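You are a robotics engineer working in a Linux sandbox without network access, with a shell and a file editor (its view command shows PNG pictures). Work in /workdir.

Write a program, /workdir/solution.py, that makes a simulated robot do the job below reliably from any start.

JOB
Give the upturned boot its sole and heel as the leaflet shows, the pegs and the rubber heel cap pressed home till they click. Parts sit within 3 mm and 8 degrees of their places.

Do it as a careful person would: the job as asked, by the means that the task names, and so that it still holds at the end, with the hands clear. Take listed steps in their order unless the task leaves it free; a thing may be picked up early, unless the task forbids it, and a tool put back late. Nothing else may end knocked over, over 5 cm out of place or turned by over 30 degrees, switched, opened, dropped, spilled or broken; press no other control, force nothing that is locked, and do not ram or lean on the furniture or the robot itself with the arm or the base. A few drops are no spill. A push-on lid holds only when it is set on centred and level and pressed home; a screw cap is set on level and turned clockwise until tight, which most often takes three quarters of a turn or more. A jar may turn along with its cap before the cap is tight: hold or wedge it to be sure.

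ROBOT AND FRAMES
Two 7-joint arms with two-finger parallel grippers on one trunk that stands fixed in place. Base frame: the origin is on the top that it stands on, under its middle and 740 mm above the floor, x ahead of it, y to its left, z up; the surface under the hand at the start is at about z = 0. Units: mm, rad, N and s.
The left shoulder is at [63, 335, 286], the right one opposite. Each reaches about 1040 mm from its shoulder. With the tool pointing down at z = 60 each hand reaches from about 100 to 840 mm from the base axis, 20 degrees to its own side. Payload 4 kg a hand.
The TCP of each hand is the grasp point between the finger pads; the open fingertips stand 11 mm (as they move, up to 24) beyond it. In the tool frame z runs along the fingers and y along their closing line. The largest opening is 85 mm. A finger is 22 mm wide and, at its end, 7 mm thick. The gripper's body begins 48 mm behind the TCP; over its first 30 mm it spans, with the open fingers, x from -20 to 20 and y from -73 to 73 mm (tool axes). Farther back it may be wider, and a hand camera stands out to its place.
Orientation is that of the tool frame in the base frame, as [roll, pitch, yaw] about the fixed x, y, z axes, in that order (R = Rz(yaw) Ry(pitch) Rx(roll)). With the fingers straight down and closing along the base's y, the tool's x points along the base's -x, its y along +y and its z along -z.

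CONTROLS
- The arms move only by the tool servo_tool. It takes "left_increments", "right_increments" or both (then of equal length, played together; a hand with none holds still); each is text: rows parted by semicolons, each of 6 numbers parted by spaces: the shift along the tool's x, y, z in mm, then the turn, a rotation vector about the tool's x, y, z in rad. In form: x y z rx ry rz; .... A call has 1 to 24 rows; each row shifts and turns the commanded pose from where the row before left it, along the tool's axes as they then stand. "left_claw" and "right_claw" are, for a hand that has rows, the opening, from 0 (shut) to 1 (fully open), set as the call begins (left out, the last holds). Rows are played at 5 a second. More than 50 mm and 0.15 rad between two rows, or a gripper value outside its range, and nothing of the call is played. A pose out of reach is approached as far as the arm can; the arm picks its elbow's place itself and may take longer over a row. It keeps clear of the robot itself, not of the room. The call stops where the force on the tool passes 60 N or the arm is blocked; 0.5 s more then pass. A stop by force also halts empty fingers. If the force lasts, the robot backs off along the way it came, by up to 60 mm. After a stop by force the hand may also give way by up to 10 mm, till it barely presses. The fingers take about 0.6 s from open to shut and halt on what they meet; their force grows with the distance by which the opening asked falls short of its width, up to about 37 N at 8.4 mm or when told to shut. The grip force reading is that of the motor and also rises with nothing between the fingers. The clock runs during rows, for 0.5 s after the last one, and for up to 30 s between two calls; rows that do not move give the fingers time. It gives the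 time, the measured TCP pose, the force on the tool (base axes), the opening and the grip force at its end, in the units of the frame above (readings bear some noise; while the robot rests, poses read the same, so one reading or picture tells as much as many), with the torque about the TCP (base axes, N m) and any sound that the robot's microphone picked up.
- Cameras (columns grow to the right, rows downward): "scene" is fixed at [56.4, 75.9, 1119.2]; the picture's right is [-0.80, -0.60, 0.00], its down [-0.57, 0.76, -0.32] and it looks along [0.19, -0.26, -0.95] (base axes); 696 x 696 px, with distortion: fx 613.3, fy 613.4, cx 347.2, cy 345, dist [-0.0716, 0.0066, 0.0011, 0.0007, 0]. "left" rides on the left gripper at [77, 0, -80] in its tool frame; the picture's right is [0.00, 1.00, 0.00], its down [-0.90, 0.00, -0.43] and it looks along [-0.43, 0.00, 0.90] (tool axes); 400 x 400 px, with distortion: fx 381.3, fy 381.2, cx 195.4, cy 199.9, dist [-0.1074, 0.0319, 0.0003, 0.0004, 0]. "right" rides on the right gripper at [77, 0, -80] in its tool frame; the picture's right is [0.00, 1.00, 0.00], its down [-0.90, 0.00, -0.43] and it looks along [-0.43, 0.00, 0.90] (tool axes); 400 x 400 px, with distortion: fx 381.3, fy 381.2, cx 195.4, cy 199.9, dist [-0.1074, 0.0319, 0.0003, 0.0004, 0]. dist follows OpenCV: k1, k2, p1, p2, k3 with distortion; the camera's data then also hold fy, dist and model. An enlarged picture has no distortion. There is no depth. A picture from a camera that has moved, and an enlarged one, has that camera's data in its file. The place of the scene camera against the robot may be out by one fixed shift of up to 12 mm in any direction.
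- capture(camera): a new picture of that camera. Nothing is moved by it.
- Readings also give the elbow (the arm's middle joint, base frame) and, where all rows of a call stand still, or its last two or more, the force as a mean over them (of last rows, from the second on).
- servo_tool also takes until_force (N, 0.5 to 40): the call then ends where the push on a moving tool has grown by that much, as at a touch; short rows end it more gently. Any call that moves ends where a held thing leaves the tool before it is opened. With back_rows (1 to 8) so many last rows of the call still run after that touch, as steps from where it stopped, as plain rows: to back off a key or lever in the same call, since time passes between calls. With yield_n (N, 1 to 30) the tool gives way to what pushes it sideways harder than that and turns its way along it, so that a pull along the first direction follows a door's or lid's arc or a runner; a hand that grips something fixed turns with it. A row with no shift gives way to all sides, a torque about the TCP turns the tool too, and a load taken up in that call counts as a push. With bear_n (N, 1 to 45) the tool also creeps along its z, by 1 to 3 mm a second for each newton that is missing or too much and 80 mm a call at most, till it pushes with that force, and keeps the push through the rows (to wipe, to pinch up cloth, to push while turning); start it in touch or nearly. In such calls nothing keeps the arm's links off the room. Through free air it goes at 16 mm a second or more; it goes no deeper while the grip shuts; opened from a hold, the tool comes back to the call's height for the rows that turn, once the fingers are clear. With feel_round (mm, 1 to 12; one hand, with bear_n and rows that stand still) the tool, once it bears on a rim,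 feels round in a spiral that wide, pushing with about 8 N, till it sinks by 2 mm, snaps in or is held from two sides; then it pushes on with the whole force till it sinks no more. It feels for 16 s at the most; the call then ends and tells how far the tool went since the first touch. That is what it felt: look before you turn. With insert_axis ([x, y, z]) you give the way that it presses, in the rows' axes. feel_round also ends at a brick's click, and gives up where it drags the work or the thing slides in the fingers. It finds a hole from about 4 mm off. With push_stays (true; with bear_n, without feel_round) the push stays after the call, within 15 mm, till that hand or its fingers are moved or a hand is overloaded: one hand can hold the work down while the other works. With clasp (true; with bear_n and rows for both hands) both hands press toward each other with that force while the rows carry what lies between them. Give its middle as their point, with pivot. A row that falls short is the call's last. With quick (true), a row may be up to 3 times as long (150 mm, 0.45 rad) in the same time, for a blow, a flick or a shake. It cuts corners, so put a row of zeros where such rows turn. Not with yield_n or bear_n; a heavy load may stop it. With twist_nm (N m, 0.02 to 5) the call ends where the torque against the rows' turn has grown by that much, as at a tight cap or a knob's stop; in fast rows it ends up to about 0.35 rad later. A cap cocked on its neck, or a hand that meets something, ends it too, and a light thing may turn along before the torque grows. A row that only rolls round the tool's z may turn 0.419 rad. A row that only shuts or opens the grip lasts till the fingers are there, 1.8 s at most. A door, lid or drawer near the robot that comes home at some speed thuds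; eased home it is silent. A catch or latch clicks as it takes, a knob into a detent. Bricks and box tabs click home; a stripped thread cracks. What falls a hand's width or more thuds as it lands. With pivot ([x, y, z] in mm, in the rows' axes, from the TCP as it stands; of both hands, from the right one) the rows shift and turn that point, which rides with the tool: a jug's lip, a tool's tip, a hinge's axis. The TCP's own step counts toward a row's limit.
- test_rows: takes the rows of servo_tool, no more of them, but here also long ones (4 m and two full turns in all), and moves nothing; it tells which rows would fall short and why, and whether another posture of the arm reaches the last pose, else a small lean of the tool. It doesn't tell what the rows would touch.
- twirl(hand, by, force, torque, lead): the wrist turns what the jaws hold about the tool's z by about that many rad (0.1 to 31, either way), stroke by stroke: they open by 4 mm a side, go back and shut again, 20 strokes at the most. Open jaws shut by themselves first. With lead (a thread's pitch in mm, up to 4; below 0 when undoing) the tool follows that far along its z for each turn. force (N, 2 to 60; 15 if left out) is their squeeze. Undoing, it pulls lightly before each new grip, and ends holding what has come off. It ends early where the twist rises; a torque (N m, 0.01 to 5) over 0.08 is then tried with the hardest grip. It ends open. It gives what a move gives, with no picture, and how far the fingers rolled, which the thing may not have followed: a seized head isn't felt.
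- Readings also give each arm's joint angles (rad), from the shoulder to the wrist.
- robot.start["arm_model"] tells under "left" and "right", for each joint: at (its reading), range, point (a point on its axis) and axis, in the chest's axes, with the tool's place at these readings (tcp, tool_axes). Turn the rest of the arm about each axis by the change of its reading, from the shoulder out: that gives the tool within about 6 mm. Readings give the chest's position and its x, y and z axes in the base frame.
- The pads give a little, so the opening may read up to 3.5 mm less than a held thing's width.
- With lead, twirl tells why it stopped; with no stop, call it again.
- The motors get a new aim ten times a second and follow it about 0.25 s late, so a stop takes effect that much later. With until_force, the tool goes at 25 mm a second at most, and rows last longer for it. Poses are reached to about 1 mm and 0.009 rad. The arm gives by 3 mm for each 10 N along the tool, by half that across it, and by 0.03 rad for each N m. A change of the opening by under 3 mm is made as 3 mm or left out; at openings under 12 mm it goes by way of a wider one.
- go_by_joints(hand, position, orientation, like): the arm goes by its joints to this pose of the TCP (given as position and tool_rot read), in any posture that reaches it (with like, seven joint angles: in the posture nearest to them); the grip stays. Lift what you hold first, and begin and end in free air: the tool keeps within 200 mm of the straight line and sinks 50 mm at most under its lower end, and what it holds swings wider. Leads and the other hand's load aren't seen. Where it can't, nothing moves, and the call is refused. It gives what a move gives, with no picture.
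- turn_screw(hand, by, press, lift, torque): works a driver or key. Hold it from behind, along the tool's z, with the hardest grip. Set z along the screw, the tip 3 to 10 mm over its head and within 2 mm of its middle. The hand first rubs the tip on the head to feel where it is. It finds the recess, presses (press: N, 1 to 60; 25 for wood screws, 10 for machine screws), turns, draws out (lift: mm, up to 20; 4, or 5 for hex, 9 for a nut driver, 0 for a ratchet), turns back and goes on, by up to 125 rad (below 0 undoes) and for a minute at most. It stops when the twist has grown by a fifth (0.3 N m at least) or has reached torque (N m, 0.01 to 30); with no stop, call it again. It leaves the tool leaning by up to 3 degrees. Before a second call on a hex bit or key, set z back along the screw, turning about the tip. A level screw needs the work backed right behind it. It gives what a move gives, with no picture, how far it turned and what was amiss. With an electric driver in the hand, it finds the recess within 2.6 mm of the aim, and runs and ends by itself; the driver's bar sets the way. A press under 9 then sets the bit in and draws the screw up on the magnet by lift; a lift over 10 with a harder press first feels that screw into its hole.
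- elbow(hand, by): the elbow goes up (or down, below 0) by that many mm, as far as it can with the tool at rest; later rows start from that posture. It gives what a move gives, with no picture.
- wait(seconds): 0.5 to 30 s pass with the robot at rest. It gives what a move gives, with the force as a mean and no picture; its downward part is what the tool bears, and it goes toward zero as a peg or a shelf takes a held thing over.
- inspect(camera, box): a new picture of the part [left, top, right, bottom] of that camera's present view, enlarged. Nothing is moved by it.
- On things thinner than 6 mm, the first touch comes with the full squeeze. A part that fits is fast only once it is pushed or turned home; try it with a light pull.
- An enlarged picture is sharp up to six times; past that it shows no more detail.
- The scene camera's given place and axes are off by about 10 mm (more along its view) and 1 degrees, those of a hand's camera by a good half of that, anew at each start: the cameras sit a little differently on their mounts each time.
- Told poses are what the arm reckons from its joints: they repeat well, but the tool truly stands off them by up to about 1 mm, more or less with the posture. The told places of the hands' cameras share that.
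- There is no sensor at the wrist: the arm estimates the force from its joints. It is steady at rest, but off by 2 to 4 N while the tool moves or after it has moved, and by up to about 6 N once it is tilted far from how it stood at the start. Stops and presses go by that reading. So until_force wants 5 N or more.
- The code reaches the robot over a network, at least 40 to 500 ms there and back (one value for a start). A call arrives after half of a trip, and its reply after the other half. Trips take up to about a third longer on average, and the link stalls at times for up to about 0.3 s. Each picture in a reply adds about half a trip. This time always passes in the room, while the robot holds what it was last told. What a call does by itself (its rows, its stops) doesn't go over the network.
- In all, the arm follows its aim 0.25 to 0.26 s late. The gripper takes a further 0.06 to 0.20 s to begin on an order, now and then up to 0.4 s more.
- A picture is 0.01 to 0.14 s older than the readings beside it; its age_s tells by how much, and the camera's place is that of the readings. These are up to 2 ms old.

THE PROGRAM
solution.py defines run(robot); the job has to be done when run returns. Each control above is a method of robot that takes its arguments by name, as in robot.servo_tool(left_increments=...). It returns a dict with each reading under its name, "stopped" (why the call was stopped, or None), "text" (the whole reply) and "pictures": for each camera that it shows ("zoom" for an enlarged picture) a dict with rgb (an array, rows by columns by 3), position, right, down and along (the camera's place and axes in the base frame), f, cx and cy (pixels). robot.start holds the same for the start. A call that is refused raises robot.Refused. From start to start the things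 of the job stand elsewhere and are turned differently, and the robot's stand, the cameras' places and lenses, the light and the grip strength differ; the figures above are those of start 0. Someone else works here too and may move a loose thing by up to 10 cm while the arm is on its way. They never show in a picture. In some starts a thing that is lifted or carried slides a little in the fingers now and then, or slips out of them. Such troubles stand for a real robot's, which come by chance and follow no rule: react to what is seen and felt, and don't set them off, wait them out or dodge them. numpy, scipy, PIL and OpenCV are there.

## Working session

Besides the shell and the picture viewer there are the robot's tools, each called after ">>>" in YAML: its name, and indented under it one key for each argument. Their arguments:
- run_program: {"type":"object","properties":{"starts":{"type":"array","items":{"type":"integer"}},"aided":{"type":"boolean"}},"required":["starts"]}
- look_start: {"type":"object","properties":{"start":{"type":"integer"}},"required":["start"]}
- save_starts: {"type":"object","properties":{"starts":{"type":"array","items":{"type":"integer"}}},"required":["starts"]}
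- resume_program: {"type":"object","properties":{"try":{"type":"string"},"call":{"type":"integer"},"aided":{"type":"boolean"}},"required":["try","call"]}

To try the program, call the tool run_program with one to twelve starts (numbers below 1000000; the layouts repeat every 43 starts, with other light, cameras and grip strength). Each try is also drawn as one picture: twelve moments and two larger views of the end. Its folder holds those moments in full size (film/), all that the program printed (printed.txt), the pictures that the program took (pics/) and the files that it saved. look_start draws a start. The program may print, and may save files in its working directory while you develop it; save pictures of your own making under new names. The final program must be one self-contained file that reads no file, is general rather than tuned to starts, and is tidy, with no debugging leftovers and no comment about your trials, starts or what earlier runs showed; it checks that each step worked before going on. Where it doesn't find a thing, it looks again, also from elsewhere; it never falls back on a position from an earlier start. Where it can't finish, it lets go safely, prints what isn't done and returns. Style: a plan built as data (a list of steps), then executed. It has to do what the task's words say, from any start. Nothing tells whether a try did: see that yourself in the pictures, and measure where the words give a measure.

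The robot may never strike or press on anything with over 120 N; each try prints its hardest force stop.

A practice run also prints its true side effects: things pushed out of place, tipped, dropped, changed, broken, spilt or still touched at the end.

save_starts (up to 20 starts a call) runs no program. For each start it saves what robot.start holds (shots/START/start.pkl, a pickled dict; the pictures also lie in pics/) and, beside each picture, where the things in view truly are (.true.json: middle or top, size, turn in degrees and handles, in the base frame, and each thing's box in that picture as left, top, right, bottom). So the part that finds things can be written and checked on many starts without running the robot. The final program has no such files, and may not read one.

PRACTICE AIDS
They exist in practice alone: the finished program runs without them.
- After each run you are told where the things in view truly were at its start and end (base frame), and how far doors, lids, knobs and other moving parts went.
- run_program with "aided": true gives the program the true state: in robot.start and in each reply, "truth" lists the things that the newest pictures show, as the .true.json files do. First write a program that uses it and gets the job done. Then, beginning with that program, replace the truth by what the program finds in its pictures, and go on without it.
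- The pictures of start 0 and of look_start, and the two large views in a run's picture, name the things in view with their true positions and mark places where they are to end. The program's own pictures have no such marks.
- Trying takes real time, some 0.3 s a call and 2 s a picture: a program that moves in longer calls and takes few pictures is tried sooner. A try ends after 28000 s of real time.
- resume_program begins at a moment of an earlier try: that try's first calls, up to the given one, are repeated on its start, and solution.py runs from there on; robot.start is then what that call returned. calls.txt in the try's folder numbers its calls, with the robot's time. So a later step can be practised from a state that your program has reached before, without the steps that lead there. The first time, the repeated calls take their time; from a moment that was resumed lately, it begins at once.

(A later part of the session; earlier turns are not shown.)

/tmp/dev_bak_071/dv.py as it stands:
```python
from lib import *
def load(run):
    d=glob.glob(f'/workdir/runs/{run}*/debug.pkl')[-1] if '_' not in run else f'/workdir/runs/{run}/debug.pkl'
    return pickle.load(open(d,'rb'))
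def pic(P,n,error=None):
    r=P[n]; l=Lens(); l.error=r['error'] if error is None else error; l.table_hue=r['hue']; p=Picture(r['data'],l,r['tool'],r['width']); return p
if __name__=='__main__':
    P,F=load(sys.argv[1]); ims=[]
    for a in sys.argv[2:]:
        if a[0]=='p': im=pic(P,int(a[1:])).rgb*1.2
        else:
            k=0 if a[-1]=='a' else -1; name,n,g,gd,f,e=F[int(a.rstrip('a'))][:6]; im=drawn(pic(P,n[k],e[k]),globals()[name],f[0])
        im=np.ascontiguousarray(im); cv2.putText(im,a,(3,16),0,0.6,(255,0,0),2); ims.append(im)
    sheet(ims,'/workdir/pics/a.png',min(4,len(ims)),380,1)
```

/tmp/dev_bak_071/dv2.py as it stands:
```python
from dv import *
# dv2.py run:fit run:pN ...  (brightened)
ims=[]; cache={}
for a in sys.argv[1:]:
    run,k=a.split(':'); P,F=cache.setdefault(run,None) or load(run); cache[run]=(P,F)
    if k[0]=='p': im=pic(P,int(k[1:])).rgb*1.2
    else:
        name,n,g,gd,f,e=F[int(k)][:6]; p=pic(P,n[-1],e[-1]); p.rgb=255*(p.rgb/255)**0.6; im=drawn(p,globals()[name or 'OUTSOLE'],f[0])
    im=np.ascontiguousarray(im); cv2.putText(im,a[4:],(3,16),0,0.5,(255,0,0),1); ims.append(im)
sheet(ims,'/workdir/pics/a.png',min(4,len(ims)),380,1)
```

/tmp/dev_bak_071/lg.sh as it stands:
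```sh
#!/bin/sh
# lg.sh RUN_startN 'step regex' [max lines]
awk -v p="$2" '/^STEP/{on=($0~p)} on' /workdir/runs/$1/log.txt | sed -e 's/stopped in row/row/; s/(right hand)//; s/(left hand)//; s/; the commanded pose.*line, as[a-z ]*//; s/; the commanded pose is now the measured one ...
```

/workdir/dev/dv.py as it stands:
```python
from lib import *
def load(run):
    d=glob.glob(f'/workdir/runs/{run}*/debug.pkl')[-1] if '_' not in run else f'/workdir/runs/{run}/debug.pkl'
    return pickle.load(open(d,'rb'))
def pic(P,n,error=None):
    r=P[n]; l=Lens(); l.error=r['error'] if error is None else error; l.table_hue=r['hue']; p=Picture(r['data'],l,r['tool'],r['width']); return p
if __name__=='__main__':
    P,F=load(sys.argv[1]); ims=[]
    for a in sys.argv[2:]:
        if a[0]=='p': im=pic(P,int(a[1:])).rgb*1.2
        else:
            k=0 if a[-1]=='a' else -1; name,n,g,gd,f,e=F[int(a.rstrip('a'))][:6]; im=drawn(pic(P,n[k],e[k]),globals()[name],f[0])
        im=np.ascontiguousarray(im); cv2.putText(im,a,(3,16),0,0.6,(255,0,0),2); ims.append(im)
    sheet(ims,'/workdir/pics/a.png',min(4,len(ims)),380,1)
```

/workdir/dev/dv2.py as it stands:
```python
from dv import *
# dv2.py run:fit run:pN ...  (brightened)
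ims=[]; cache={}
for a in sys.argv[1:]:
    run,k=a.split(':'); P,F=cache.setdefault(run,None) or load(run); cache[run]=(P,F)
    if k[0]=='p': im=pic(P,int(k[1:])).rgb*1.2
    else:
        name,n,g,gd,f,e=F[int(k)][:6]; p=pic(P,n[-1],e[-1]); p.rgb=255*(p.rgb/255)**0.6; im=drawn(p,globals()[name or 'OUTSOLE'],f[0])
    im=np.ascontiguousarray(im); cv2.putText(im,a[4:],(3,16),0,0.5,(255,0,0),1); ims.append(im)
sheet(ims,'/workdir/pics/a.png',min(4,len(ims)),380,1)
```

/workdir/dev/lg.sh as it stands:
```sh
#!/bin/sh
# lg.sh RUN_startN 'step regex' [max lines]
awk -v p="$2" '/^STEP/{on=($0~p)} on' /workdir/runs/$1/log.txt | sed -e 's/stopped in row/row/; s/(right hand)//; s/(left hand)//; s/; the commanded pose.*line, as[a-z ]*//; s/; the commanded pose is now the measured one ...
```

>>> run_program:
  starts: [141,142,143,144,145,146,147,148,149,150,151,152]

```text
start 141: the program ran to its end; ended at 597 s after 309 calls; force stops 0; side effects: none; picture: runs/083_start141/film.png
truly, at the start (base frame, mm): leather midsole middle [259.0, 388.0, 15.0], turned -167.0 degrees; rubber outsole middle [236.0, 231.0, 24.0], turned 121.0 degrees; brown heel lift middle [459.0, -329.0, 19.0], turned -88.0 degrees; cream heel lift middle [454.0, -159.0, 19.0], turned -88.0 degrees; red heel lift middle [457.0, -245.0, 19.0], turned -88.0 degrees; steel shank middle [355.0, -163.0, 19.0], turned -88.0 degrees; cork filler middle [357.0, -248.0, 19.0], turned -88.0 degrees; rubber heel cap middle [359.0, -333.0, 21.0], turned -88.0 degrees; leaflet middle [633.0, 100.0, 133.0], turned -89.0 degrees; heel board middle [402.0, -247.0, 9.0], turned -88.0 degrees
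truly, at the end (base frame, mm): leather midsole middle [318.0, 46.0, 150.0], turned -90.0 degrees; rubber outsole middle [318.0, 46.0, 154.0], turned -90.0 degrees; brown heel lift middle [317.0, 114.0, 154.0], turned -90.0 degrees; cream heel lift middle [317.0, 114.0, 159.0], turned -90.0 degrees; red heel lift middle [317.0, 114.0, 163.0], turned -90.0 degrees; beech peg middle [329.0, 104.0, 152.0], turned -150.0 degrees; rubber heel cap middle [317.0, 113.0, 170.0], turned -90.0 degrees; sole board middle [288.0, 310.0, 14.0], turned -81.0 degrees; leaflet middle [633.0, 100.0, 133.0], turned -89.0 degrees; peg block middle [150.0, -80.0, 8.0], turned -122.0 degrees
The sole and the heel are fitted. @597

start 142: the program ran to its end; ended at 878 s after 387 calls; force stops 0; side effects: none; picture: runs/083_start142/film.png
truly, at the start (base frame, mm): leather midsole middle [143.0, 114.0, 7.0], turned 12.0 degrees; rubber outsole middle [370.0, 113.0, 14.0], turned 51.0 degrees; brown heel lift middle [411.0, -382.0, 19.0], turned -86.0 degrees; cream heel lift middle [399.0, -213.0, 19.0], turned -86.0 degrees; red heel lift middle [405.0, -298.0, 19.0], turned -86.0 degrees; steel shank middle [300.0, -220.0, 19.0], turned -86.0 degrees; cork filler middle [306.0, -305.0, 19.0], turned -86.0 degrees; rubber heel cap middle [311.0, -390.0, 21.0], turned -86.0 degrees; leaflet middle [591.0, 88.0, 133.0], turned -90.0 degrees; heel board middle [351.0, -302.0, 9.0], turned -86.0 degrees
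truly, at the end (base frame, mm): leather midsole middle [268.0, -3.0, 150.0], turned -90.0 degrees; rubber outsole middle [268.0, -3.0, 154.0], turned -90.0 degrees; brown heel lift middle [267.0, 65.0, 154.0], turned -90.0 degrees; cream heel lift middle [267.0, 65.0, 159.0], turned -90.0 degrees; red heel lift middle [266.0, 64.0, 163.0], turned -90.0 degrees; beech peg middle [255.0, 54.0, 152.0], turned -74.0 degrees; beech peg middle [279.0, 54.0, 152.0], turned -118.0 degrees; beech peg middle [267.0, 76.0, 152.0], turned -31.0 degrees; rubber heel cap middle [267.0, 63.0, 170.0], turned -90.0 degrees; sole board middle [327.0, 267.0, 14.0], turned -90.0 degrees; leaflet middle [591.0, 88.0, 133.0], turned -90.0 degrees; peg block middle [88.0, -197.0, 8.0], turned -72.0 degrees
peg 3: the left arm stop: LEFT; the commanded pose is now the me @301 | rubber outsole: it yields, and has to be taken by its middle @557 | rubber outsole: the left arm stop: LEFT; the commanded pose is n @590 | rubber outsole: probe [-1.4  0. ] @675 | brown heel lift: probe [-1.4  0. ] @727 | The sole and the heel are fitted. @877

start 143: the program ran to its end; ended at 685 s after 323 calls; force stops 0; side effects: none; picture: runs/083_start143/film.png
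truly, at the start (base frame, mm): leather midsole middle [369.0, 301.0, 11.0], turned 97.0 degrees; rubber outsole middle [99.0, 146.0, 7.0], turned -38.0 degrees; brown heel lift middle [402.0, -380.0, 19.0], turned -92.0 degrees; cream heel lift middle [409.0, -211.0, 19.0], turned -92.0 degrees; red heel lift middle [406.0, -296.0, 19.0], turned -92.0 degrees; steel shank middle [310.0, -208.0, 19.0], turned -92.0 degrees; cork filler middle [306.0, -293.0, 19.0], turned -92.0 degrees; beech peg middle [205.0, -214.0, 21.0], turned -105.0 degrees; beech peg middle [194.0, -253.0, 21.0], turned -105.0 degrees; beech peg middle [184.0, -291.0, 21.0], turned -105.0 degrees; rubber heel cap middle [302.0, -377.0, 21.0], turned -92.0 degrees; leaflet middle [571.0, 81.0, 133.0], turned -94.0 degrees; heel board middle [351.0, -295.0, 9.0], turned -92.0 degrees
truly, at the end (base frame, mm): leather midsole middle [268.0, -3.0, 150.0], turned -90.0 degrees; rubber outsole middle [268.0, -3.0, 154.0], turned -90.0 degrees; brown heel lift middle [266.0, 64.0, 154.0], turned -90.0 degrees; cream heel lift middle [267.0, 64.0, 159.0], turned -90.0 degrees; red heel lift middle [267.0, 64.0, 163.0], turned -90.0 degrees; beech peg middle [279.0, 54.0, 152.0], turned -90.0 degrees; beech peg middle [267.0, 76.0, 152.0], turned -121.0 degrees; rubber heel cap middle [267.0, 63.0, 170.0], turned -90.0 degrees; sole board middle [265.0, 241.0, 14.0], turned -92.0 degrees; leaflet middle [571.0, 81.0, 133.0], turned -94.0 degrees; peg block middle [194.0, -253.0, 8.0], turned -104.0 degrees
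peg 2: probe [1.4 0. ] @244 | cork filler: settle True @394 | rubber outsole: it yields, and has to be taken by its middle @464 | The sole and the heel are fitted. @685

start 144: the program ran to its end; ended at 702 s after 315 calls; force stops 0; side effects: none; picture: runs/083_start144/film.png
truly, at the start (base frame, mm): leather midsole middle [181.0, 183.0, 5.0], turned 86.0 degrees; rubber outsole middle [192.0, 433.0, 12.0], turned -9.0 degrees; brown heel lift middle [450.0, -238.0, 19.0], turned -92.0 degrees; cream heel lift middle [456.0, -69.0, 19.0], turned -92.0 degrees; red heel lift middle [453.0, -154.0, 19.0], turned -92.0 degrees; steel shank middle [357.0, -66.0, 19.0], turned -92.0 degrees; cork filler middle [354.0, -151.0, 19.0], turned -92.0 degrees; beech peg middle [251.0, -26.0, 21.0], turned -111.0 degrees; beech peg middle [237.0, -64.0, 21.0], turned -111.0 degrees; beech peg middle [223.0, -101.0, 21.0], turned -111.0 degrees; rubber heel cap middle [350.0, -236.0, 21.0], turned -92.0 degrees; leaflet middle [624.0, 224.0, 133.0], turned -84.0 degrees; heel board middle [399.0, -153.0, 9.0], turned -92.0 degrees
truly, at the end (base frame, mm): leather midsole middle [318.0, 147.0, 150.0], turned -90.0 degrees; rubber outsole middle [318.0, 147.0, 154.0], turned -90.0 degrees; brown heel lift middle [317.0, 215.0, 154.0], turned -90.0 degrees; cream heel lift middle [316.0, 215.0, 159.0], turned -90.0 degrees; red heel lift middle [317.0, 214.0, 163.0], turned -89.0 degrees; beech peg middle [329.0, 204.0, 152.0], turned -120.0 degrees; rubber heel cap middle [317.0, 213.0, 170.0], turned -90.0 degrees; sole board middle [293.0, 427.0, 14.0], turned -77.0 degrees; leaflet middle [624.0, 224.0, 133.0], turned -84.0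 degrees; peg block middle [237.0, -64.0, 8.0], turned -111.0 degrees
rubber outsole: it yields, and has to be taken by its middle @432 | rubber outsole: the fingers met something on their way down @458 | The sole and the heel are fitted. @701

start 145: the program ran to its end; ended at 617 s after 336 calls; force stops 0; side effects: none; picture: runs/083_start145/film.png
truly, at the start (base frame, mm): leather midsole middle [380.0, 228.0, 11.0], turned -166.0 degrees; rubber outsole middle [147.0, 129.0, 6.0], turned -95.0 degrees; brown heel lift middle [407.0, -281.0, 19.0], turned -97.0 degrees; cream heel lift middle [428.0, -113.0, 19.0], turned -97.0 degrees; red heel lift middle [417.0, -198.0, 19.0], turned -97.0 degrees; steel shank middle [329.0, -102.0, 19.0], turned -97.0 degrees; cork filler middle [319.0, -186.0, 19.0], turned -97.0 degrees; rubber heel cap middle [308.0, -270.0, 21.0], turned -97.0 degrees; leaflet middle [591.0, 67.0, 133.0], turned -90.0 degrees; heel board middle [363.0, -192.0, 9.0], turned -97.0 degrees
truly, at the end (base frame, mm): leather midsole middle [268.0, 47.0, 150.0], turned -90.0 degrees; rubber outsole middle [267.0, 47.0, 154.0], turned -90.0 degrees; brown heel lift middle [267.0, 115.0, 154.0], turned -90.0 degrees; cream heel lift middle [267.0, 115.0, 159.0], turned -90.0 degrees; red heel lift middle [266.0, 114.0, 163.0], turned -90.0 degrees; beech peg middle [279.0, 104.0, 152.0], turned -120.0 degrees; beech peg middle [267.0, 126.0, 152.0], turned -90.0 degrees; rubber heel cap middle [267.0, 113.0, 170.0], turned -90.0 degrees; peg block middle [119.0, -78.0, 8.0], turned -93.0 degrees; sole board middle [341.0, 352.0, 14.0], turned -87.0 degrees; leaflet middle [591.0, 67.0, 133.0], turned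 -90.0 degrees; heel board middle [363.0, -192.0, 9.0], turned -97.0 degrees
rubber outsole: it yields, and has to be taken by its middle @410 | rubber heel cap: the right arm stop: LEFT; the commanded pose is @581 | The sole and the heel are fitted. @616

start 146: the program ran to its end; ended at 396 s after 206 calls; force stops 0; side effects: none; picture: runs/083_start146/film.png
truly, at the start (base frame, mm): leather midsole middle [174.0, 90.0, 5.0], turned -56.0 degrees; rubber outsole middle [292.0, 308.0, 12.0], turned 52.0 degrees; brown heel lift middle [465.0, -338.0, 19.0], turned -93.0 degrees; cream heel lift middle [473.0, -169.0, 19.0], turned -93.0 degrees; red heel lift middle [469.0, -254.0, 19.0], turned -93.0 degrees; steel shank middle [373.0, -165.0, 19.0], turned -93.0 degrees; cork filler middle [369.0, -250.0, 19.0], turned -93.0 degrees; rubber heel cap middle [365.0, -335.0, 21.0], turned -93.0 degrees; leaflet middle [641.0, 67.0, 133.0], turned -90.0 degrees; heel board middle [414.0, -252.0, 9.0], turned -93.0 degrees; peg block middle [242.0, -157.0, 8.0], turned -87.0 degrees
truly, at the end (base frame, mm): leather midsole middle [174.0, 90.0, 5.0], turned -56.0 degrees; rubber outsole middle [292.0, 308.0, 12.0], turned 52.0 degrees; brown heel lift middle [465.0, -338.0, 19.0], turned -93.0 degrees; cream heel lift middle [473.0, -169.0, 19.0], turned -93.0 degrees; red heel lift middle [469.0, -254.0, 19.0], turned -93.0 degrees; cork filler middle [369.0, -250.0, 19.0], turned -93.0 degrees; beech peg middle [238.0, -117.0, 21.0], turned -84.0 degrees; beech peg middle [241.0, -157.0, 21.0], turned -86.0 degrees; beech peg middle [243.0, -197.0, 21.0], turned -86.0 degrees; rubber heel cap middle [365.0, -335.0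, 21.0], turned -93.0 degrees; peg block middle [241.0, -157.0, 8.0], turned -86.0 degrees; heel board middle [414.0, -252.0, 9.0], turned -93.0 degrees; leaflet middle [641.0, 67.0, 133.0], turned -90.0 degrees
peg 1: it slid in the fingers and did not click @162x5 | peg 1: set_down @164x5 | Not done: peg 1, peg 2, peg 3, steel shank, cork filler, leather @396

start 147: the program ran to its end; ended at 604 s after 312 calls; force stops 0; side effects: none; picture: runs/083_start147/film.png
truly, at the start (base frame, mm): leather midsole middle [481.0, 111.0, 8.0], turned 97.0 degrees; rubber outsole middle [286.0, 159.0, 9.0], turned 1.0 degrees; brown heel lift middle [474.0, -370.0, 19.0], turned -90.0 degrees; cream heel lift middle [472.0, -200.0, 19.0], turned -90.0 degrees; red heel lift middle [473.0, -286.0, 19.0], turned -90.0 degrees; steel shank middle [373.0, -202.0, 19.0], turned -90.0 degrees; cork filler middle [374.0, -287.0, 19.0], turned -90.0 degrees; beech peg middle [275.0, -150.0, 21.0], turned -103.0 degrees; beech peg middle [265.0, -189.0, 21.0], turned -103.0 degrees; beech peg middle [256.0, -228.0, 21.0], turned -103.0 degrees; rubber heel cap middle [374.0, -372.0, 21.0], turned -90.0 degrees; leaflet middle [641.0, -9.0, 133.0], turned -91.0 degrees; heel board middle [419.0, -287.0, 9.0], turned -90.0 degrees
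truly, at the end (base frame, mm): leather midsole middle [318.0, -3.0, 150.0], turned -90.0 degrees; rubber outsole middle [318.0, -3.0, 154.0], turned -90.0 degrees; brown heel lift middle [317.0, 65.0, 154.0], turned -90.0 degrees; cream heel lift middle [317.0, 65.0, 159.0], turned -90.0 degrees; red heel lift middle [317.0, 64.0, 163.0], turned -90.0 degrees; beech peg middle [305.0, 54.0, 152.0], turned 180.0 degrees; beech peg middle [329.0, 54.0, 152.0], turned -90.0 degrees; beech peg middle [317.0, 76.0, 152.0], turned -45.0 degrees; rubber heel cap middle [317.0, 63.0, 170.0], turned -90.0 degrees; sole board middle [394.0, 284.0, 14.0], turned -81.0 degrees; peg block middle [265.0, -189.0, 8.0], turned -103.0 degrees; leaflet middle [641.0, -9.0, 133.0], turned -91.0 degrees
rubber outsole: it yields, and has to be taken by its middle @392 | The sole and the heel are fitted. @604

start 148: the program ran to its end; ended at 609 s after 302 calls; force stops 0; side effects: none; picture: runs/083_start148/film.png
truly, at the start (base frame, mm): leather midsole middle [390.0, 465.0, 13.0], turned -128.0 degrees; rubber outsole middle [243.0, 236.0, 15.0], turned 101.0 degrees; brown heel lift middle [450.0, -264.0, 19.0], turned -96.0 degrees; cream heel lift middle [468.0, -95.0, 19.0], turned -96.0 degrees; red heel lift middle [459.0, -180.0, 19.0], turned -96.0 degrees; steel shank middle [369.0, -85.0, 19.0], turned -96.0 degrees; cork filler middle [360.0, -170.0, 19.0], turned -96.0 degrees; beech peg middle [136.0, -11.0, 21.0], turned -63.0 degrees; beech peg middle [155.0, -47.0, 21.0], turned -63.0 degrees; beech peg middle [173.0, -83.0, 21.0], turned -63.0 degrees; rubber heel cap middle [350.0, -254.0, 21.0], turned -96.0 degrees;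 heel board middle [404.0, -175.0, 9.0], turned -96.0 degrees; leaflet middle [633.0, 202.0, 133.0], turned -90.0 degrees; peg block middle [155.0, -47.0, 8.0], turned -63.0 degrees
truly, at the end (base frame, mm): leather midsole middle [318.0, 96.0, 150.0], turned -90.0 degrees; rubber outsole middle [318.0, 96.0, 154.0], turned -90.0 degrees; brown heel lift middle [317.0, 165.0, 154.0], turned -91.0 degrees; cream heel lift middle [317.0, 165.0, 159.0], turned -90.0 degrees; red heel lift middle [317.0, 164.0, 163.0], turned -90.0 degrees; beech peg middle [329.0, 154.0, 152.0], turned -90.0 degrees; beech peg middle [317.0, 176.0, 152.0], turned -45.0 degrees; rubber heel cap middle [317.0, 163.0, 170.0], turned -90.0 degrees; sole board middle [316.0, 359.0, 14.0], turned -71.0 degrees; leaflet middle [633.0, 202.0, 133.0], turned -90.0 degrees; peg block middle [155.0, -48.0, 8.0], turned -63.0 degrees
peg 1: probe [-1.4  0. ] @171 | The sole and the heel are fitted. @609

start 149: the program ran to its end; ended at 768 s after 378 calls; force stops 0; side effects: none; picture: runs/083_start149/film.png
truly, at the start (base frame, mm): leather midsole middle [368.0, 288.0, 23.0], turned -86.0 degrees; rubber outsole middle [204.0, 40.0, 10.0], turned 18.0 degrees; brown heel lift middle [445.0, -355.0, 19.0], turned -102.0 degrees; cream heel lift middle [479.0, -189.0, 19.0], turned -102.0 degrees; red heel lift middle [462.0, -272.0, 19.0], turned -102.0 degrees; steel shank middle [382.0, -170.0, 19.0], turned -102.0 degrees; cork filler middle [365.0, -253.0, 19.0], turned -102.0 degrees; rubber heel cap middle [347.0, -336.0, 21.0], turned -102.0 degrees; leaflet middle [646.0, 70.0, 133.0], turned -89.0 degrees; heel board middle [409.0, -262.0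, 9.0], turned -102.0 degrees
truly, at the end (base frame, mm): leather midsole middle [317.0, 47.0, 150.0], turned -90.0 degrees; rubber outsole middle [318.0, 47.0, 154.0], turned -90.0 degrees; brown heel lift middle [317.0, 115.0, 154.0], turned -89.0 degrees; cream heel lift middle [317.0, 114.0, 159.0], turned -89.0 degrees; red heel lift middle [318.0, 114.0, 163.0], turned -90.0 degrees; beech peg middle [305.0, 104.0, 152.0], turned -136.0 degrees; beech peg middle [329.0, 104.0, 153.0], turned -60.0 degrees; beech peg middle [317.0, 126.0, 152.0], turned -45.0 degrees; rubber heel cap middle [317.0, 113.0, 170.0], turned -90.0 degrees; sole board middle [294.0, 311.0, 14.0], turned -93.0 degrees; peg block middle [236.0, -126.0, 8.0], turned -96.0 degrees; leaflet middle [646.0, 70.0, 133.0], turned -89.0 degrees
peg 3: probe [-1.4  0. ] @246 | cork filler: the right arm stop: LEFT; the commanded pose is now @320 | leather midsole: probe [-1.4  0. ] @395 | rubber outsole: it yields, and has to be taken by its middle @425 | brown heel lift: the right arm stop: LEFT; the commanded pose is @522 | red heel lift: the right arm stop: LEFT; the commanded pose is n @661 | The sole and the heel are fitted. @768

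start 150: the program ran to its end; ended at 758 s after 348 calls; force stops 0; side effects: none; picture: runs/083_start150/film.png
truly, at the start (base frame, mm): leather midsole middle [301.0, 523.0, 18.0], turned 102.0 degrees; rubber outsole middle [230.0, 310.0, 6.0], turned 169.0 degrees; brown heel lift middle [460.0, -173.0, 19.0], turned -94.0 degrees; cream heel lift middle [471.0, -4.0, 19.0], turned -94.0 degrees; red heel lift middle [465.0, -89.0, 19.0], turned -94.0 degrees; steel shank middle [372.0, 2.0, 19.0], turned -94.0 degrees; cork filler middle [366.0, -83.0, 19.0], turned -94.0 degrees; beech peg middle [123.0, 4.0, 21.0], turned -54.0 degrees; beech peg middle [146.0, -28.0, 21.0], turned -54.0 degrees; beech peg middle [170.0, -60.0, 21.0], turned -54.0 degrees; rubber heel cap middle [360.0, -168.0, 21.0], turned -94.0 degrees; heel board middle [411.0, -86.0, 9.0], turned -94.0 degrees; leaflet middle [632.0, 176.0, 133.0], turned -91.0 degrees; peg block middle [146.0, -28.0, 8.0], turned -54.0 degrees
truly, at the end (base frame, mm): leather midsole middle [318.0, 147.0, 150.0], turned -90.0 degrees; rubber outsole middle [318.0, 147.0, 154.0], turned -90.0 degrees; brown heel lift middle [317.0, 215.0, 154.0], turned -89.0 degrees; cream heel lift middle [316.0, 214.0, 159.0], turned -90.0 degrees; red heel lift middle [317.0, 214.0, 163.0], turned -89.0 degrees; beech peg middle [329.0, 204.0, 152.0], turned -75.0 degrees; beech peg middle [317.0, 226.0, 152.0], turned -62.0 degrees; rubber heel cap middle [317.0, 213.0, 170.0], turned -90.0 degrees; sole board middle [327.0, 433.0, 14.0], turned -104.0 degrees; leaflet middle [632.0, 176.0, 133.0], turned -91.0 degrees; peg block middle [146.0, -28.0, 8.0], turned -54.0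 degrees; heel board middle [411.0, -86.0, 9.0], turned -94.0 degrees
cork filler: settle True @331 | rubber outsole: it yields, and has to be taken by its middle @412 | rubber outsole: set_down @450 | rubber outsole: the right arm stop: LEFT; the commanded pose is  @458 | rubber outsole: the right hand stop in row 4: LEFT; the commande @503 | The sole and the heel are fitted. @757

start 151: the program ran to its end; ended at 692 s after 355 calls; force stops 0; side effects: none; picture: runs/083_start151/film.png
truly, at the start (base frame, mm): leather midsole middle [439.0, 434.0, 17.0], turned 63.0 degrees; rubber outsole middle [257.0, 321.0, 16.0], turned -126.0 degrees; brown heel lift middle [406.0, -258.0, 19.0], turned -93.0 degrees; cream heel lift middle [414.0, -89.0, 19.0], turned -93.0 degrees; red heel lift middle [410.0, -174.0, 19.0], turned -93.0 degrees; steel shank middle [315.0, -86.0, 19.0], turned -93.0 degrees; cork filler middle [311.0, -170.0, 19.0], turned -93.0 degrees; rubber heel cap middle [306.0, -255.0, 21.0], turned -93.0 degrees; leaflet middle [594.0, 26.0, 133.0], turned -89.0 degrees; heel board middle [356.0, -172.0, 9.0], turned -93.0 degrees
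truly, at the end (base frame, mm): leather midsole middle [268.0, 46.0, 150.0], turned -90.0 degrees; rubber outsole middle [268.0, 46.0, 154.0], turned -90.0 degrees; brown heel lift middle [266.0, 115.0, 154.0], turned -90.0 degrees; cream heel lift middle [266.0, 115.0, 159.0], turned -90.0 degrees; red heel lift middle [266.0, 114.0, 163.0], turned -90.0 degrees; beech peg middle [279.0, 104.0, 152.0], turned -135.0 degrees; rubber heel cap middle [267.0, 113.0, 170.0], turned -90.0 degrees; sole board middle [356.0, 340.0, 14.0], turned -85.0 degrees; peg block middle [153.0, -113.0, 8.0], turned -81.0 degrees; leaflet middle [594.0, 26.0, 133.0], turned -89.0 degrees; heel board middle [356.0, -172.0, 9.0], turned -93.0 degrees
leather midsole: the left hand stop in row 6: LEFT; the commande @363 | rubber outsole: it yields, and has to be taken by its middle @429x2 | rubber outsole: the fingers met something on their way down @458 | The sole and the heel are fitted. @692

start 152: the program ran to its end; ended at 610 s after 312 calls; force stops 0; side effects: none; picture: runs/083_start152/film.png
truly, at the start (base frame, mm): leather midsole middle [224.0, 345.0, 9.0], turned 77.0 degrees; rubber outsole middle [207.0, 32.0, 10.0], turned 18.0 degrees; brown heel lift middle [479.0, -278.0, 19.0], turned -88.0 degrees; cream heel lift middle [472.0, -108.0, 19.0], turned -88.0 degrees; red heel lift middle [475.0, -194.0, 19.0], turned -88.0 degrees; steel shank middle [372.0, -113.0, 19.0], turned -88.0 degrees; cork filler middle [376.0, -198.0, 19.0], turned -88.0 degrees; beech peg middle [220.0, -193.0, 21.0], turned -68.0 degrees; beech peg middle [235.0, -230.0, 21.0], turned -68.0 degrees; rubber heel cap middle [379.0, -283.0, 21.0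], turned -88.0 degrees; leaflet middle [648.0, 111.0, 133.0], turned -91.0 degrees; heel board middle [421.0, -197.0, 9.0], turned -88.0 degrees; sole board middle [356.0, 328.0, 14.0], turned -105.0 degrees; peg block middle [220.0, -193.0, 8.0], turned -68.0 degrees
truly, at the end (base frame, mm): leather midsole middle [318.0, 47.0, 150.0], turned -90.0 degrees; rubber outsole middle [318.0, 47.0, 154.0], turned -90.0 degrees; brown heel lift middle [317.0, 115.0, 154.0], turned -90.0 degrees; cream heel lift middle [317.0, 114.0, 159.0], turned -90.0 degrees; red heel lift middle [317.0, 114.0, 163.0], turned -90.0 degrees; beech peg middle [329.0, 104.0, 152.0], turned -74.0 degrees; rubber heel cap middle [317.0, 113.0, 170.0], turned -90.0 degrees; sole board middle [355.0, 328.0, 14.0], turned -105.0 degrees; leaflet middle [648.0, 111.0, 133.0], turned -91.0 degrees; peg block middle [220.0, -193.0, 8.0], turned -68.0 degrees; heel board middle [421.0, -197.0, 9.0], turned -88.0 degrees
rubber outsole: it yields, and has to be taken by its middle @403 | The sole and the heel are fitted. @609
```

```bash
cd /workdir; dev/lg.sh 083_start146 'peg 1' 90 230
```

```text
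STEP peg 1 call 46
 r reach t126 #47 [ 260.4 -162.1 191.6] err [ 0.57 -0.39 0.09 -0.15 -0.12 -0.16] w85.2/0 F[ 0. 0. -0.] 
 fit20 PEG_BLOCK p[24] (241.06 -156.76 -0.25 | 0.01 -0.02 92.80) sup 1.00 moved [-0.19 -0.3 -0.25 0.01 -0.02 2.8 ]
 fit21 PEG_BLOCK p[25] (240.90 -156.79 -0.51 | 0.01 -0.44 92.83) sup 0.98 moved [-0.14 0.15 -0.25 -0. -0.42 0.03]
 grip right (0.00 -0.00 38.60 | 180.00 0.00 -90.00) pitch 0 cost 0.0 side 1 cpu 0.4
 r reach t137 #50 [ 239. -117.5 87.4] err [-0.37 -0.23 0.1 0.22 -0.11 -0.26] w85.2/0 F[ 1. 0. -1.] 
 r line t139 #51 [ 239. -117.5 87.4] err [-0.37 -0.13 0.3 0.28 -0.04 0.2 ] w14.5/0 F[ 1. 1. -1.] {'opening': 15.0} 
 fit22 PEG p[26] (238.93 -116.65 3.76 | 0.16 -0.23 92.83) sup 0.98 moved [ 0.28 -0.05 -0.04 0.14 0.21 -0. ]
 r line t141 #53 [ 239.1 -116.9 66.4] err [-0.23 0.29 -0.53 -0.03 -0.25 0.14] w14.8/0 F[ 0. -0. 1.] u15 
 r line t143 #54 [ 239. -116.8 42.4] err [ 0.16 0.01 0.57 -0.03 -0.36 0.25] w14.8/0 F[-0. -0. 1.] u8 
 r line t145 #55 [ 239. -116.8 42.4] err [ 0.16 0.01 0.47 -0.03 -0.36 0.25] w6.0/21 F[-0. -0. 1.] {'opening': 0.0} 
 r line t147 #56 [ 239. -116.8 87.4] err [ 0.05 0.2 -0.13 -0.03 -0.36 0.14] w6.0/21 F[ 1. -0. -2.] 
 fit23 PEG p[27] (238.44 -116.54 49.64 | 0.23 -0.46 92.90) sup 1.00 moved [ 0.25 0.31 0.37 0.23 -0.19 -0. ]
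 r reach t152 #59 [304.7 104.3 200.7] err [ 0.5 0.21 0.77 -0.13 0.11 0.07] w6.0/21 F[ 0. -1. 0.] 
 fit24 PEG p[28] (304.47 104.69 161.93 | -0.13 0.11 149.83) sup 1.00 moved [ 0.18 -0.02 -0.06 -0.03 0.05 -0. ]
 r line t154 #61 [305. 103.9 183.8] err [-0.26 -0.43 0.27 -0.11 0.01 0.15] w6.0/22 F[ 0. -0. -1.] u10 
 r line t156 #62 [305. 103.9 173.8] err [ 0.25 -0.49 -4.33 -0.11 0.13 0.16] w6.0/21 F[-2. -1. 0.] u8 row 7 : FORCE
 depth 2.7
 r line t157 #63 [303.5 101.3 163.8] err [ 1.83 -0.53 -5.04 -0.11 0.47 0.16] w5.6/22 F[-1. -1. 9.] {'quick': 1.0} 
 r line t158 #64 [302.9 100.2 159.8] err [ 3.02 -0.35 -7.44 -0.05 0.7 0.1 ] w5.6/21 F[ 0. 1. 12.] {'quick': 1.0} 
 r line t160 #65 [305. 103.9 167.2] err [-0.79 -0.35 0.1 0. 0.01 0.1 ] w5.6/22 F[-2. -3. 1.] 
 r line t162 #66 [305. 103.9 197.8] err [ 0.32 -0.42 -0.33 -0.11 0.07 0.15] w5.6/21 F[-1. 0. -1.] 
>>> peg 1: it slid in the fingers and did not click
 fit25 PEG p[29] (304.41 104.41 159.55 | -0.12 0.12 149.77) sup 0.00 moved [-0.03 0.01 0.01 0.01 0.02 0. ]
 fit26 PEG p[29] (304.38 104.44 159.54 | -0.12 0.10 149.77) sup 0.00 moved [0. 0. 0. 0. 0. 0.]
 fit27 PEG p[29] (304.38 104.44 159.54 | -0.12 0.10 149.77) sup 0.00 moved [0. 0. 0. 0. 0. 0.]
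>>> peg 1: set_down
 r reach t169 #70 [ 239.2 -117.2 101.9] err [-0.11 0.59 0.33 0.14 -0.06 -0.05] w5.6/22 F[-1. -0. 0.] 
 r line t173 #71 [ 239.2 -117.2 41.9] err [-0.8 0.16 -0.57 0.25 -0.06 -0.05] w5.6/22 F[0. 0. 1.] u7 
 r line t175 #72 [ 239.2 -117.2 41.9] err [-0.8 0.16 -0.57 0.14 -0.06 -0.05] w14.8/0 F[0. 0. 1.] {'opening': 15.0} 
 r line t176 #73 [ 239.8 -117.1 109.4] err [-0.8 0.34 0.03 0.14 -0.01 -0.05] w14.8/0 F[-1. -1. -2.] 
>>> peg 1: attempt returned False
 r reach t179 #74 [ 320.8 -260.4 330. ] err [-0.17 0.25 -0.7 0.03 0.11 -0.18] w14.8/0 F[-2. 0. -1.] 
 l reach t184 #75 [288.2 124.1 218.4] err [ 0.41 0.06 0.2 -0.03 -0. -0.17] w85.2/0 F[-3. 0. 1.] 
 r reach t187 #77 [ 389.1 -520.3 660. ] err [-0.3 0.64 -0.12 0.04 -0.01 0.06] w14.8/0 F[ 0. -1. -1.] 
 l reach t190 #79 [237.3 -94.8 114.4] err [ 0.07 0.08 0.14 0.18 -0.12 0.07] w85.2/0 F[1. 2. 4.] 
 fit28 PEG p[31] (239.37 -116.12 -5.84 | -0.16 -0.32 35.99) sup 0.73 moved [-0.04 -0.37 -5.84 -0.16 -0.32 -0.01]
 fit29 PEG p[31] (241.79 -156.37 0.45 | -0.51 -0.82 36.01) sup 0.83 moved [ 1.26 0.35 0.45 -0.51 -0.82 0. ]
 fit30 PEG p[31] (239.37 -116.17 -5.41 | -0.07 -0.35 23.99) sup 0.73 moved [ 0.59 2.83 -5.41 -0.07 -0.35 -0.01]
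 fit31 PEG p[32] (239.40 -114.88 -3.03 | 1.65 -1.08 35.97) sup 0.99 moved [ 0.54 0.43 2.8 1.81 -0.76 -0.01]
 grip left (0.00 -0.00 38.60 | 180.00 0.00 -105.00) pitch 0 cost 0.0 side 1 cpu 0.8
 l reach t195 #82 [ 239.5 -118.1 83.6] err [-0.45 0.31 -0.23 -0.01 -0.02 -0.19] w85.2/0 F[-2. 1. 1.] 
 l line t197 #83 [ 239.5 -118.1 83.6] err [ 0.07 0.08 -0.15 -0.01 0.04 -0.08] w14.8/0 F[-2. -0. -0.] {'opening': 15.0} 
 fit32 PEG p[32, 33] (239.32 -116.47 3.60 | 0.40 -0.18 35.98) sup 0.90 moved [-0.46 -0.48 3.64 -1.25 0.9 -0.01]
 l line t198 #85 [ 239.4 -116.9 66.2] err [ 0.38 0.28 0. 0.14 0.21 -0.1 ] w14.8/0 F[-1. 2. 0.] u15 
 l line t200 #86 [ 239.4 -116.8 42.2] err [-0.16 0.24 0.01 0.14 0.15 -0.1 ] w14.8/0 F[-1. -0. 2.] u8 
 l line t202 #87 [ 239.4 -116.8 42.2] err [-0.03 0.19 -0.09 0.14 0.15 -0.1 ] w6.0/21 F[-1. -0. 1.] {'opening': 0.0} 
 l line t204 #88 [ 239.4 -116.8 87.2] err [-0.74 -0.19 0.01 0.14 0.15 -0.1 ] w6.0/21 F[-2. 0. -0.] 
 fit33 PEG p[34] (237.83 -115.90 48.71 | 0.53 0.19 35.98) sup 1.00 moved [-1.22 0.37 0.04 0.12 0.35 0.01]
 l reach t208 #91 [305.4 104.2 201.3] err [-0.36 -0.03 0.08 0.08 0.05 0.01] w6.0/22 F[-2. 0. 1.] 
 fit34 PEG p[35] (304.48 105.01 162.69 | 0.11 -0.41 59.58) sup 1.00 moved [ 0.38 0.17 0.27 0.12 -0.28 -0.03]
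 l line t209 #93 [305.2 103.4 184.3] err [-0.06 -0.32 -0.41 -0.2 -0.15 0.01] w6.0/20 F[-0. 0. -0.] u10 
 l line t211 #94 [305.2 103.4 174.3] err [ 0.25 -0.05 -4.11 -0.15 -0.04 0.12] w6.0/21 F[-1. 0. 2.] u8 row 7 : FORCE
 depth 2.9
 l line t212 #95 [303. 105.4 164.3] err [ 1.67 -0.32 -4.5 -0.27 0.25 0.12] w5.6/21 F[-1. 0. 9.] {'quick': 1.0} 
 l line t213 #96 [302.1 106.3 160.3] err [ 3.08 -0.31 -6.99 -0.27 0.36 0.12] w5.6/21 F[-0. -1. 14.] {'quick': 1.0} 
 l line t215 #97 [305.2 103.4 167.3] err [-0.91 -0.03 0.09 -0.15 -0.32 0.12] w5.6/21 F[-2. 4. 1.] 
 l line t218 #98 [305.2 103.4 198.3] err [ 0.29 0.32 0.39 -0.26 -0.04 0.12] w5.6/22 F[-2. 1. 0.] 
>>> peg 1: it slid in the fingers and did not click
 fit35 PEG p[36] (303.55 102.70 159.57 | 0.09 0.15 59.66) sup 0.60 moved [-0.49 0.12 -0. 0. 0.02 0.03]
 fit36 PEG p[36] (303.91 103.07 159.57 | 0.08 0.14 59.62) sup 0.00 moved [0. 0. 0. 0. 0. 0.]
 fit37 PEG p[36] (303.58 102.75 166.05 | 0.02 -0.07 59.65) sup 1.00 moved [-0.52 0.15 6.48 -0.06 -0.21 0.03]
>>> peg 1: set_down
 l reach t225 #103 [ 241. -117.1 101.6] err [ 0.09 -0.52 0.2 -0.18 -0.12 -0.13] w5.6/21 F[-0. -1. 0.] 
 l line t229 #104 [ 241. -117.1 41.6] err [ 0.19 0.06 -4.5 -0.18 -0.12 -0.13] w5.6/22 F[-1. 1. 2.] u7 row 15 : FORCE
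 l line t230 #105 [ 241. -117.1 46.1] err [ 0.19 0.05 0. -0.18 -0.12 -0.13] w14.8/0 F[-1. 1. 1.] {'opening': 15.0} 
 l line t232 #106 [ 241. -117.1 113.6] err [-0.12 0.07 0. -0.18 -0. -0.13] w14.8/0 F[ 1. -2. 2.] 
>>> peg 1: attempt returned False
 l reach t236 #108 [283.6 117.9 218.1] err [-0.02 0.34 -0.2 -0.08 -0.12 0.29] w14.8/0 F[-1. -1. 2.] 
 l line t238 #109 [283.6 117.9 218.1] err [-0.1 0.12 -0.12 0.03 -0.12 0.18] w85.2/0 F[-0. -2. 2.] {'opening': 85.0} 
 l reach t243 #112 [ 221.1 -104.4 114.2] err [ 0.18 0.2 0.84 0.01 -0.18 0.07] w85.2/0 F[1. 2. 2.] 
 fit38 PEG p[38] (238.04 -117.26 -0.84 | 0.21 -0.10 36.00) sup 0.79 moved [ 0.14 -0.14 -0.84 0.21 -0.1 -0. ]
 fit39 PEG p[38] (241.35 -156.03 3.33 | -0.15 -0.17 36.00) sup 0.83 moved [ 1.58 0.43 3.33 -0.15 -0.17 0. ]
 fit40 PEG p[38] (241.26 -156.20 2.71 | -0.03 -0.25 0.00) sup 0.79 moved [ 1.73 4.31 2.71 -0.03 -0.25 0. ]
 fit41 PEG p[39] (237.10 -116.56 1.03 | 2.26 0.80 36.02) sup 1.00 moved [-0.07 0.51 1.85 2.05 0.91 -0. ]
 grip left (0.00 -0.00 38.60 | 180.00 0.00 -90.00) pitch 0 cost 0.0 side 1 cpu 0.7
 l reach t249 #116 [ 240. -118.5 84.6] err [ 0.58 -0.35 0.43 0.03 -0.14 0.18] w85.2/0 F[-1. 1. -0.] 
 l line t251 #117 [ 240. -118.5 84.6] err [-0.06 -0.17 -0.14 0.03 -0.14 0.07] w15.1/0 F[-1. 1. -0.] {'opening': 15.0} 
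 fit42 PEG p[39, 40] (238.06 -117.14 3.39 | 0.74 0.26 36.00) sup 1.00 moved [ 0.24 -0.48 2.4 -1.53 -0.55 0. ]
 l line t252 #119 [ 238.8 -117.6 66. ] err [-0.62 0.12 -0.2 0.17 -0.18 0.2 ] w15.1/0 F[-2. -0. 1.] u15 
 l line t255 #120 [ 238.5 -117.4 42. ] err [ 0.35 0.12 -0.11 0.17 -0.18 0.09] w15.1/0 F[-2. 0. -0.] u8 
 l line t256 #121 [ 238.5 -117.4 42. ] err [ 0.35 0.12 -0.01 0.17 -0.18 0.09] w6.0/22 F[-2. -0. -0.] {'opening': 0.0} 
 l line t258 #122 [ 238.5 -117.4 87. ] err [-0.39 -0.05 -0.4 0.17 -0.07 0.09] w6.0/21 F[-2. -0. -2.] 
 fit43 PEG p[41] (237.43 -117.08 48.83 | 0.72 0.68 35.99) sup 1.00 moved [-0.51 0.13 0.16 0.11 0.39 0.01]
 l reach t262 #125 [304.6 103.8 201.4] err [-0.09 -0.5 -0.23 -0.15 0.08 0.07] w6.0/21 F[-3. -2. 0.] 
 fit44 PEG p[42] (304.20 104.51 163.10 | -0.03 0.15 44.69) sup 1.00 moved [-0.05 0.04 0.04 0.03 0.04 -0. ]
 l line t264 #127 [305.1 103.3 184.3] err [ 0.42 -0.34 0.28 -0.15 -0.08 0.07] w6.0/22 F[-3. 0. 2.] u10 
 l line t266 #128 [305.1 103.3 174.3] err [ 0.49 0.12 -3.22 -0.15 0.03 0.07] w6.0/22 F[-4. 2. 7.] u8 
 depth 3.8
 l line t266 #129 [302.9 105.3 164.3] err [ 2.61 -0.45 -4.12 -0.21 0.55 0.07] w5.6/22 F[ 0. -2. 10.] {'quick': 1.0} 
```

```bash
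cd /workdir; dev/lg.sh 083_start146 'peg 1' 260 200 | grep -E "quick|depth|>>>|u8" | sed -n 12,60p; echo; for d in runs/08[3]_start* runs/07[15]_start*; do echo $d $(grep -E "quick" $d/log.txt | sed -E 's/.*err \[ *[-0-9.]+ +[-0-9.]+ +([-0-9.]+).*w[0-9.]+\/([0-9]+) F\[ *[-0-9.]+ +[-0-9.]+ +([-0-9.]+)\].*(snap)?.*/\1:g\2:F\3/' | tr '\n' ' ') ; done
```

```text
 l line t212 #95 [303. 105.4 164.3] err [ 1.67 -0.32 -4.5 -0.27 0.25 0.12] w5.6/21 F[-1. 0. 9.] {'quick': 1.0} 
 l line t213 #96 [302.1 106.3 160.3] err [ 3.08 -0.31 -6.99 -0.27 0.36 0.12] w5.6/21 F[-0. -1. 14.] {'quick': 1.0} 
>>> peg 1: it slid in the fingers and did not click
>>> peg 1: set_down
>>> peg 1: attempt returned False
 l line t255 #120 [ 238.5 -117.4 42. ] err [ 0.35 0.12 -0.11 0.17 -0.18 0.09] w15.1/0 F[-2. 0. -0.] u8 
 l line t266 #128 [305.1 103.3 174.3] err [ 0.49 0.12 -3.22 -0.15 0.03 0.07] w6.0/22 F[-4. 2. 7.] u8 
 depth 3.8
 l line t266 #129 [302.9 105.3 164.3] err [ 2.61 -0.45 -4.12 -0.21 0.55 0.07] w5.6/22 F[ 0. -2. 10.] {'quick': 1.0} 
 l line t268 #130 [301.9 106.2 160.3] err [ 3.57 -0.33 -7.22 -0.21 0.66 -0.05] w5.6/21 F[ 0. -2. 15.] {'quick': 1.0} 
>>> peg 1: it slid in the fingers and did not click
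>>> peg 1: set_down
>>> peg 1: attempt returned False
 l line t306 #153 [ 237.5 -117.1 42.1] err [-0.02 0.09 0.15 -0.05 -0.13 0.13] w15.1/0 F[-2. 1. -0.] u8 
 l line t317 #161 [305.7 104.3 174. ] err [ 0.2 1.14 -4.04 0.05 0.12 0.16] w5.6/21 F[-2. -0. 4.] u8 row 7 : FORCE
 depth 3.0
 l line t318 #162 [303.5 106.3 164. ] err [ 1.47 1. -4.84 0.05 0.53 0.27] w5.6/22 F[-2. 0. 10.] {'quick': 1.0} 
 l line t319 #163 [302.5 107.2 160. ] err [ 3.14 0.56 -7.24 -0.06 0.53 0.27] w5.6/22 F[ 0. -2. 15.] {'quick': 1.0} 
>>> peg 1: it slid in the fingers and did not click
>>> peg 1: set_down
>>> peg 1: attempt returned False
 l line t362 #186 [ 236.8 -116.8 41.9] err [-0.01 0.11 0.55 0.16 0.1 0.07] w15.1/0 F[-1. 0. 2.] u8 
 l line t373 #194 [304.5 104. 173.5] err [ 0.99 0.3 -3.77 0.24 -0.06 -0.33] w6.0/22 F[-2. -1. 8.] u8 
 depth 3.2
 l line t374 #195 [302.3 106. 163.5] err [ 2.48 -0.05 -4.95 0.12 0.46 0.24] w5.6/21 F[-0. -4. 10.] {'quick': 1.0} 
 l line t375 #196 [301.3 106.9 159.5] err [ 3.81 -0.28 -7.64 0. 0.46 0.18] w5.6/21 F[ 2. -3. 15.] {'quick': 1.0} 
>>> peg 1: it slid in the fingers and did not click
>>> peg 1: set_down
>>> peg 1: attempt returned False
>>> Not done: peg 1, peg 2, peg 3, steel shank, cork filler, leather midsole, rubber outsole, brown heel lift, cream heel lift, red heel lift, alignment of the soles, rubber heel cap.

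runs/083_start141 -4.2:g24:F8. -5.03:g24:F10. -7.32:g24:F12.
runs/083_start142 -7.82:g39:F15. -7.95:g39:F16. -0.33:g39:F20.
runs/083_start143 -4.97:g28:F13. -6.91:g28:F14. -7.31:g28:F15.
runs/083_start144 -5.49:g27:F10. -7.03:g27:F9. -7.29:g27:F10.
runs/083_start145 -8.67:g43:F13. -7.33:g43:F14. -7.92:g43:F15.
runs/083_start146 -5.04:g22:F9. -7.44:g21:F12. -4.5:g21:F9. -6.99:g21:F14. -4.12:g22:F10. -7.22:g21:F15. -4.84:g22:F10. -7.24:g22:F15. -4.95:g21:F10. -7.64:g21:F15.
runs/083_start147 -6.78:g40:F12. -8.11:g40:F10. -7.69:g40:F11.
runs/083_start148 -8.18:g26:F13. -7.8:g27:F12. -7.81:g27:F14.
runs/083_start149 -7.11:g23:F14. -6.5:g22:F13. -4.03:g22:F8. -6.91:g22:F13.
runs/083_start150 -6.7:g24:F9. -6.4:g24:F9. -7.12:g24:F9.
runs/083_start151 -7.8:g38:F13. -8.24:g38:F15. -8.44:g38:F13.
runs/083_start152 -7.93:g22:F12. -7.03:g22:F12. -6.77:g22:F11. -7.19:g23:F10.
runs/071_start119 -8.57:g42:F19. -6.86:g43:F17. -6.23:g42:F19.
runs/071_start126 -7.63:g28:F10. -7.4:g28:F10. -7.83:g28:F11.
runs/071_start128 -8.01:g34:F16. -7.47:g34:F15. -7.:g35:F17.
runs/071_start93 -7.7:g34:F14. -5.2:g34:F14. -5.6:g34:F16.
runs/075_start129 -7.55:g27:F17. -7.87:g26:F15. -4.57:g26:F10.
runs/075_start130 -7.12:g42:F13. -7.84:g42:F12. -8.24:g42:F12.
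runs/075_start131 -7.41:g20:F13. -8.47:g20:F18. -4.22:g20:F6.
runs/075_start132 -7.3:g40:F17. -7.54:g40:F17. -7.86:g41:F18.
runs/075_start133 -6.14:g18:F10. -7.03:g18:F11. -5.85:g18:F9. -7.34:g18:F8. -4.37:g18:F6.
runs/075_start134 -7.62:g41:F14. -7.38:g41:F16. -7.94:g41:F17.
runs/075_start135 -7.32:g36:F12. -7.17:g36:F18. -7.63:g36:F17.
runs/075_start136 -7.36:g40:F17. -6.54:g40:F18. -7.92:g40:F19.
runs/075_start137 -7.64:g34:F15. -6.74:g34:F15. -7.36:g34:F15.
runs/075_start138 -7.59:g34:F10. -8.12:g33:F11. -7.48:g33:F12.
runs/075_start139 -7.22:g22:F12. -7.02:g22:F10. -7.66:g22:F10.
runs/075_start140 -7.05:g27:F12. -7.66:g26:F14. -7.59:g26:F14.
```

```bash
cd /workdir/dev; grep -E "fit[0-9]+ PEG p" ../runs/083_start146/log.txt | tail -22 | cut -c1-150; python3 dv2.py 083_start146:24 083_start146:27 083_start146:34 083_start146:37
```

```text
   fit42 PEG p[39, 40] (238.06 -117.14 3.39 | 0.74 0.26 36.00) sup 1.00 moved [ 0.24 -0.48  2.4  -1.53 -0.55  0.  ]
   fit43 PEG p[41] (237.43 -117.08 48.83 | 0.72 0.68 35.99) sup 1.00 moved [-0.51  0.13  0.16  0.11  0.39  0.01]
   fit44 PEG p[42] (304.20 104.51 163.10 | -0.03 0.15 44.69) sup 1.00 moved [-0.05  0.04  0.04  0.03  0.04 -0.  ]
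   fit45 PEG p[43] (304.72 103.73 159.41 | -0.03 0.16 44.65) sup 0.00 moved [0. 0. 0. 0. 0. 0.]
   fit46 PEG p[43] (304.72 103.73 159.41 | -0.03 0.16 44.65) sup 0.00 moved [0. 0. 0. 0. 0. 0.]
   fit47 PEG p[43] (304.72 103.73 159.41 | -0.03 0.16 44.65) sup 0.00 moved [0. 0. 0. 0. 0. 0.]
   fit48 PEG p[45] (237.09 -116.76 -5.01 | 0.11 -0.43 36.00) sup 0.90 moved [-0.09 -0.54 -5.01  0.11 -0.43  0.  ]
   fit49 PEG p[46] (236.92 -115.21 -2.42 | 1.76 -0.91 36.00) sup 0.99 moved [ 0.64  0.86  2.57  1.65 -0.48  0.01]
   fit50 PEG p[46, 47] (237.34 -116.29 3.46 | 1.12 -0.54 36.02) sup 0.95 moved [ 0.01 -0.57  3.48 -0.63  0.37  0.01]
   fit51 PEG p[48] (236.68 -116.31 48.91 | 1.41 -0.38 36.02) sup 1.00 moved [-0.34  0.37  0.18  0.28  0.25  0.  ]
   fit52 PEG p[49] (302.77 103.87 162.62 | -0.01 0.34 74.65) sup 0.93 moved [-0.67  0.27 -0.13 -0.01  0.15 -0.  ]
   fit53 PEG p[50] (304.59 103.83 159.38 | -0.06 -0.24 74.54) sup 0.57 moved [ 0.01  0.18  0.19  0.08 -0.1  -0.01]
   fit54 PEG p[50] (304.78 103.74 159.19 | -0.14 -0.14 74.56) sup 0.00 moved [0. 0. 0. 0. 0. 0.]
   fit55 PEG p[50] (304.78 103.74 159.19 | -0.14 -0.14 74.56) sup 0.00 moved [0. 0. 0. 0. 0. 0.]
   fit56 PEG p[52] (237.16 -116.31 -7.71 | -0.06 -0.75 36.01) sup 0.91 moved [ 0.28 -0.05 -7.72 -0.06 -0.75  0.01]
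   fit57 PEG p[53] (237.36 -115.48 -4.23 | 1.09 -1.72 35.98) sup 1.00 moved [ 0.4   0.21  3.47  1.15 -0.98 -0.02]
   fit58 PEG p[53, 54] (236.85 -116.93 3.34 | -0.20 0.02 35.99) sup 1.00 moved [-0.24 -0.17  3.37 -1.29  1.74 -0.01]
   fit59 PEG p[55] (236.49 -116.80 49.18 | -0.10 0.32 35.90) sup 1.00 moved [-0.44  0.12  0.27  0.09  0.32  0.  ]
   fit60 PEG p[56] (305.02 103.80 163.25 | 0.17 -0.20 29.92) sup 1.00 moved [-0.05  0.03  0.05  0.03  0.05 -0.  ]
   fit61 PEG p[57] (304.54 104.04 160.27 | 0.07 -0.05 29.52) sup 0.00 moved [0. 0. 0. 0. 0. 0.]
   fit62 PEG p[57] (304.54 104.04 160.27 | 0.07 -0.05 29.52) sup 0.00 moved [0. 0. 0. 0. 0. 0.]
   fit63 PEG p[57] (304.54 104.04 160.27 | 0.07 -0.05 29.52) sup 0.00 moved [0. 0. 0. 0. 0. 0.]
```

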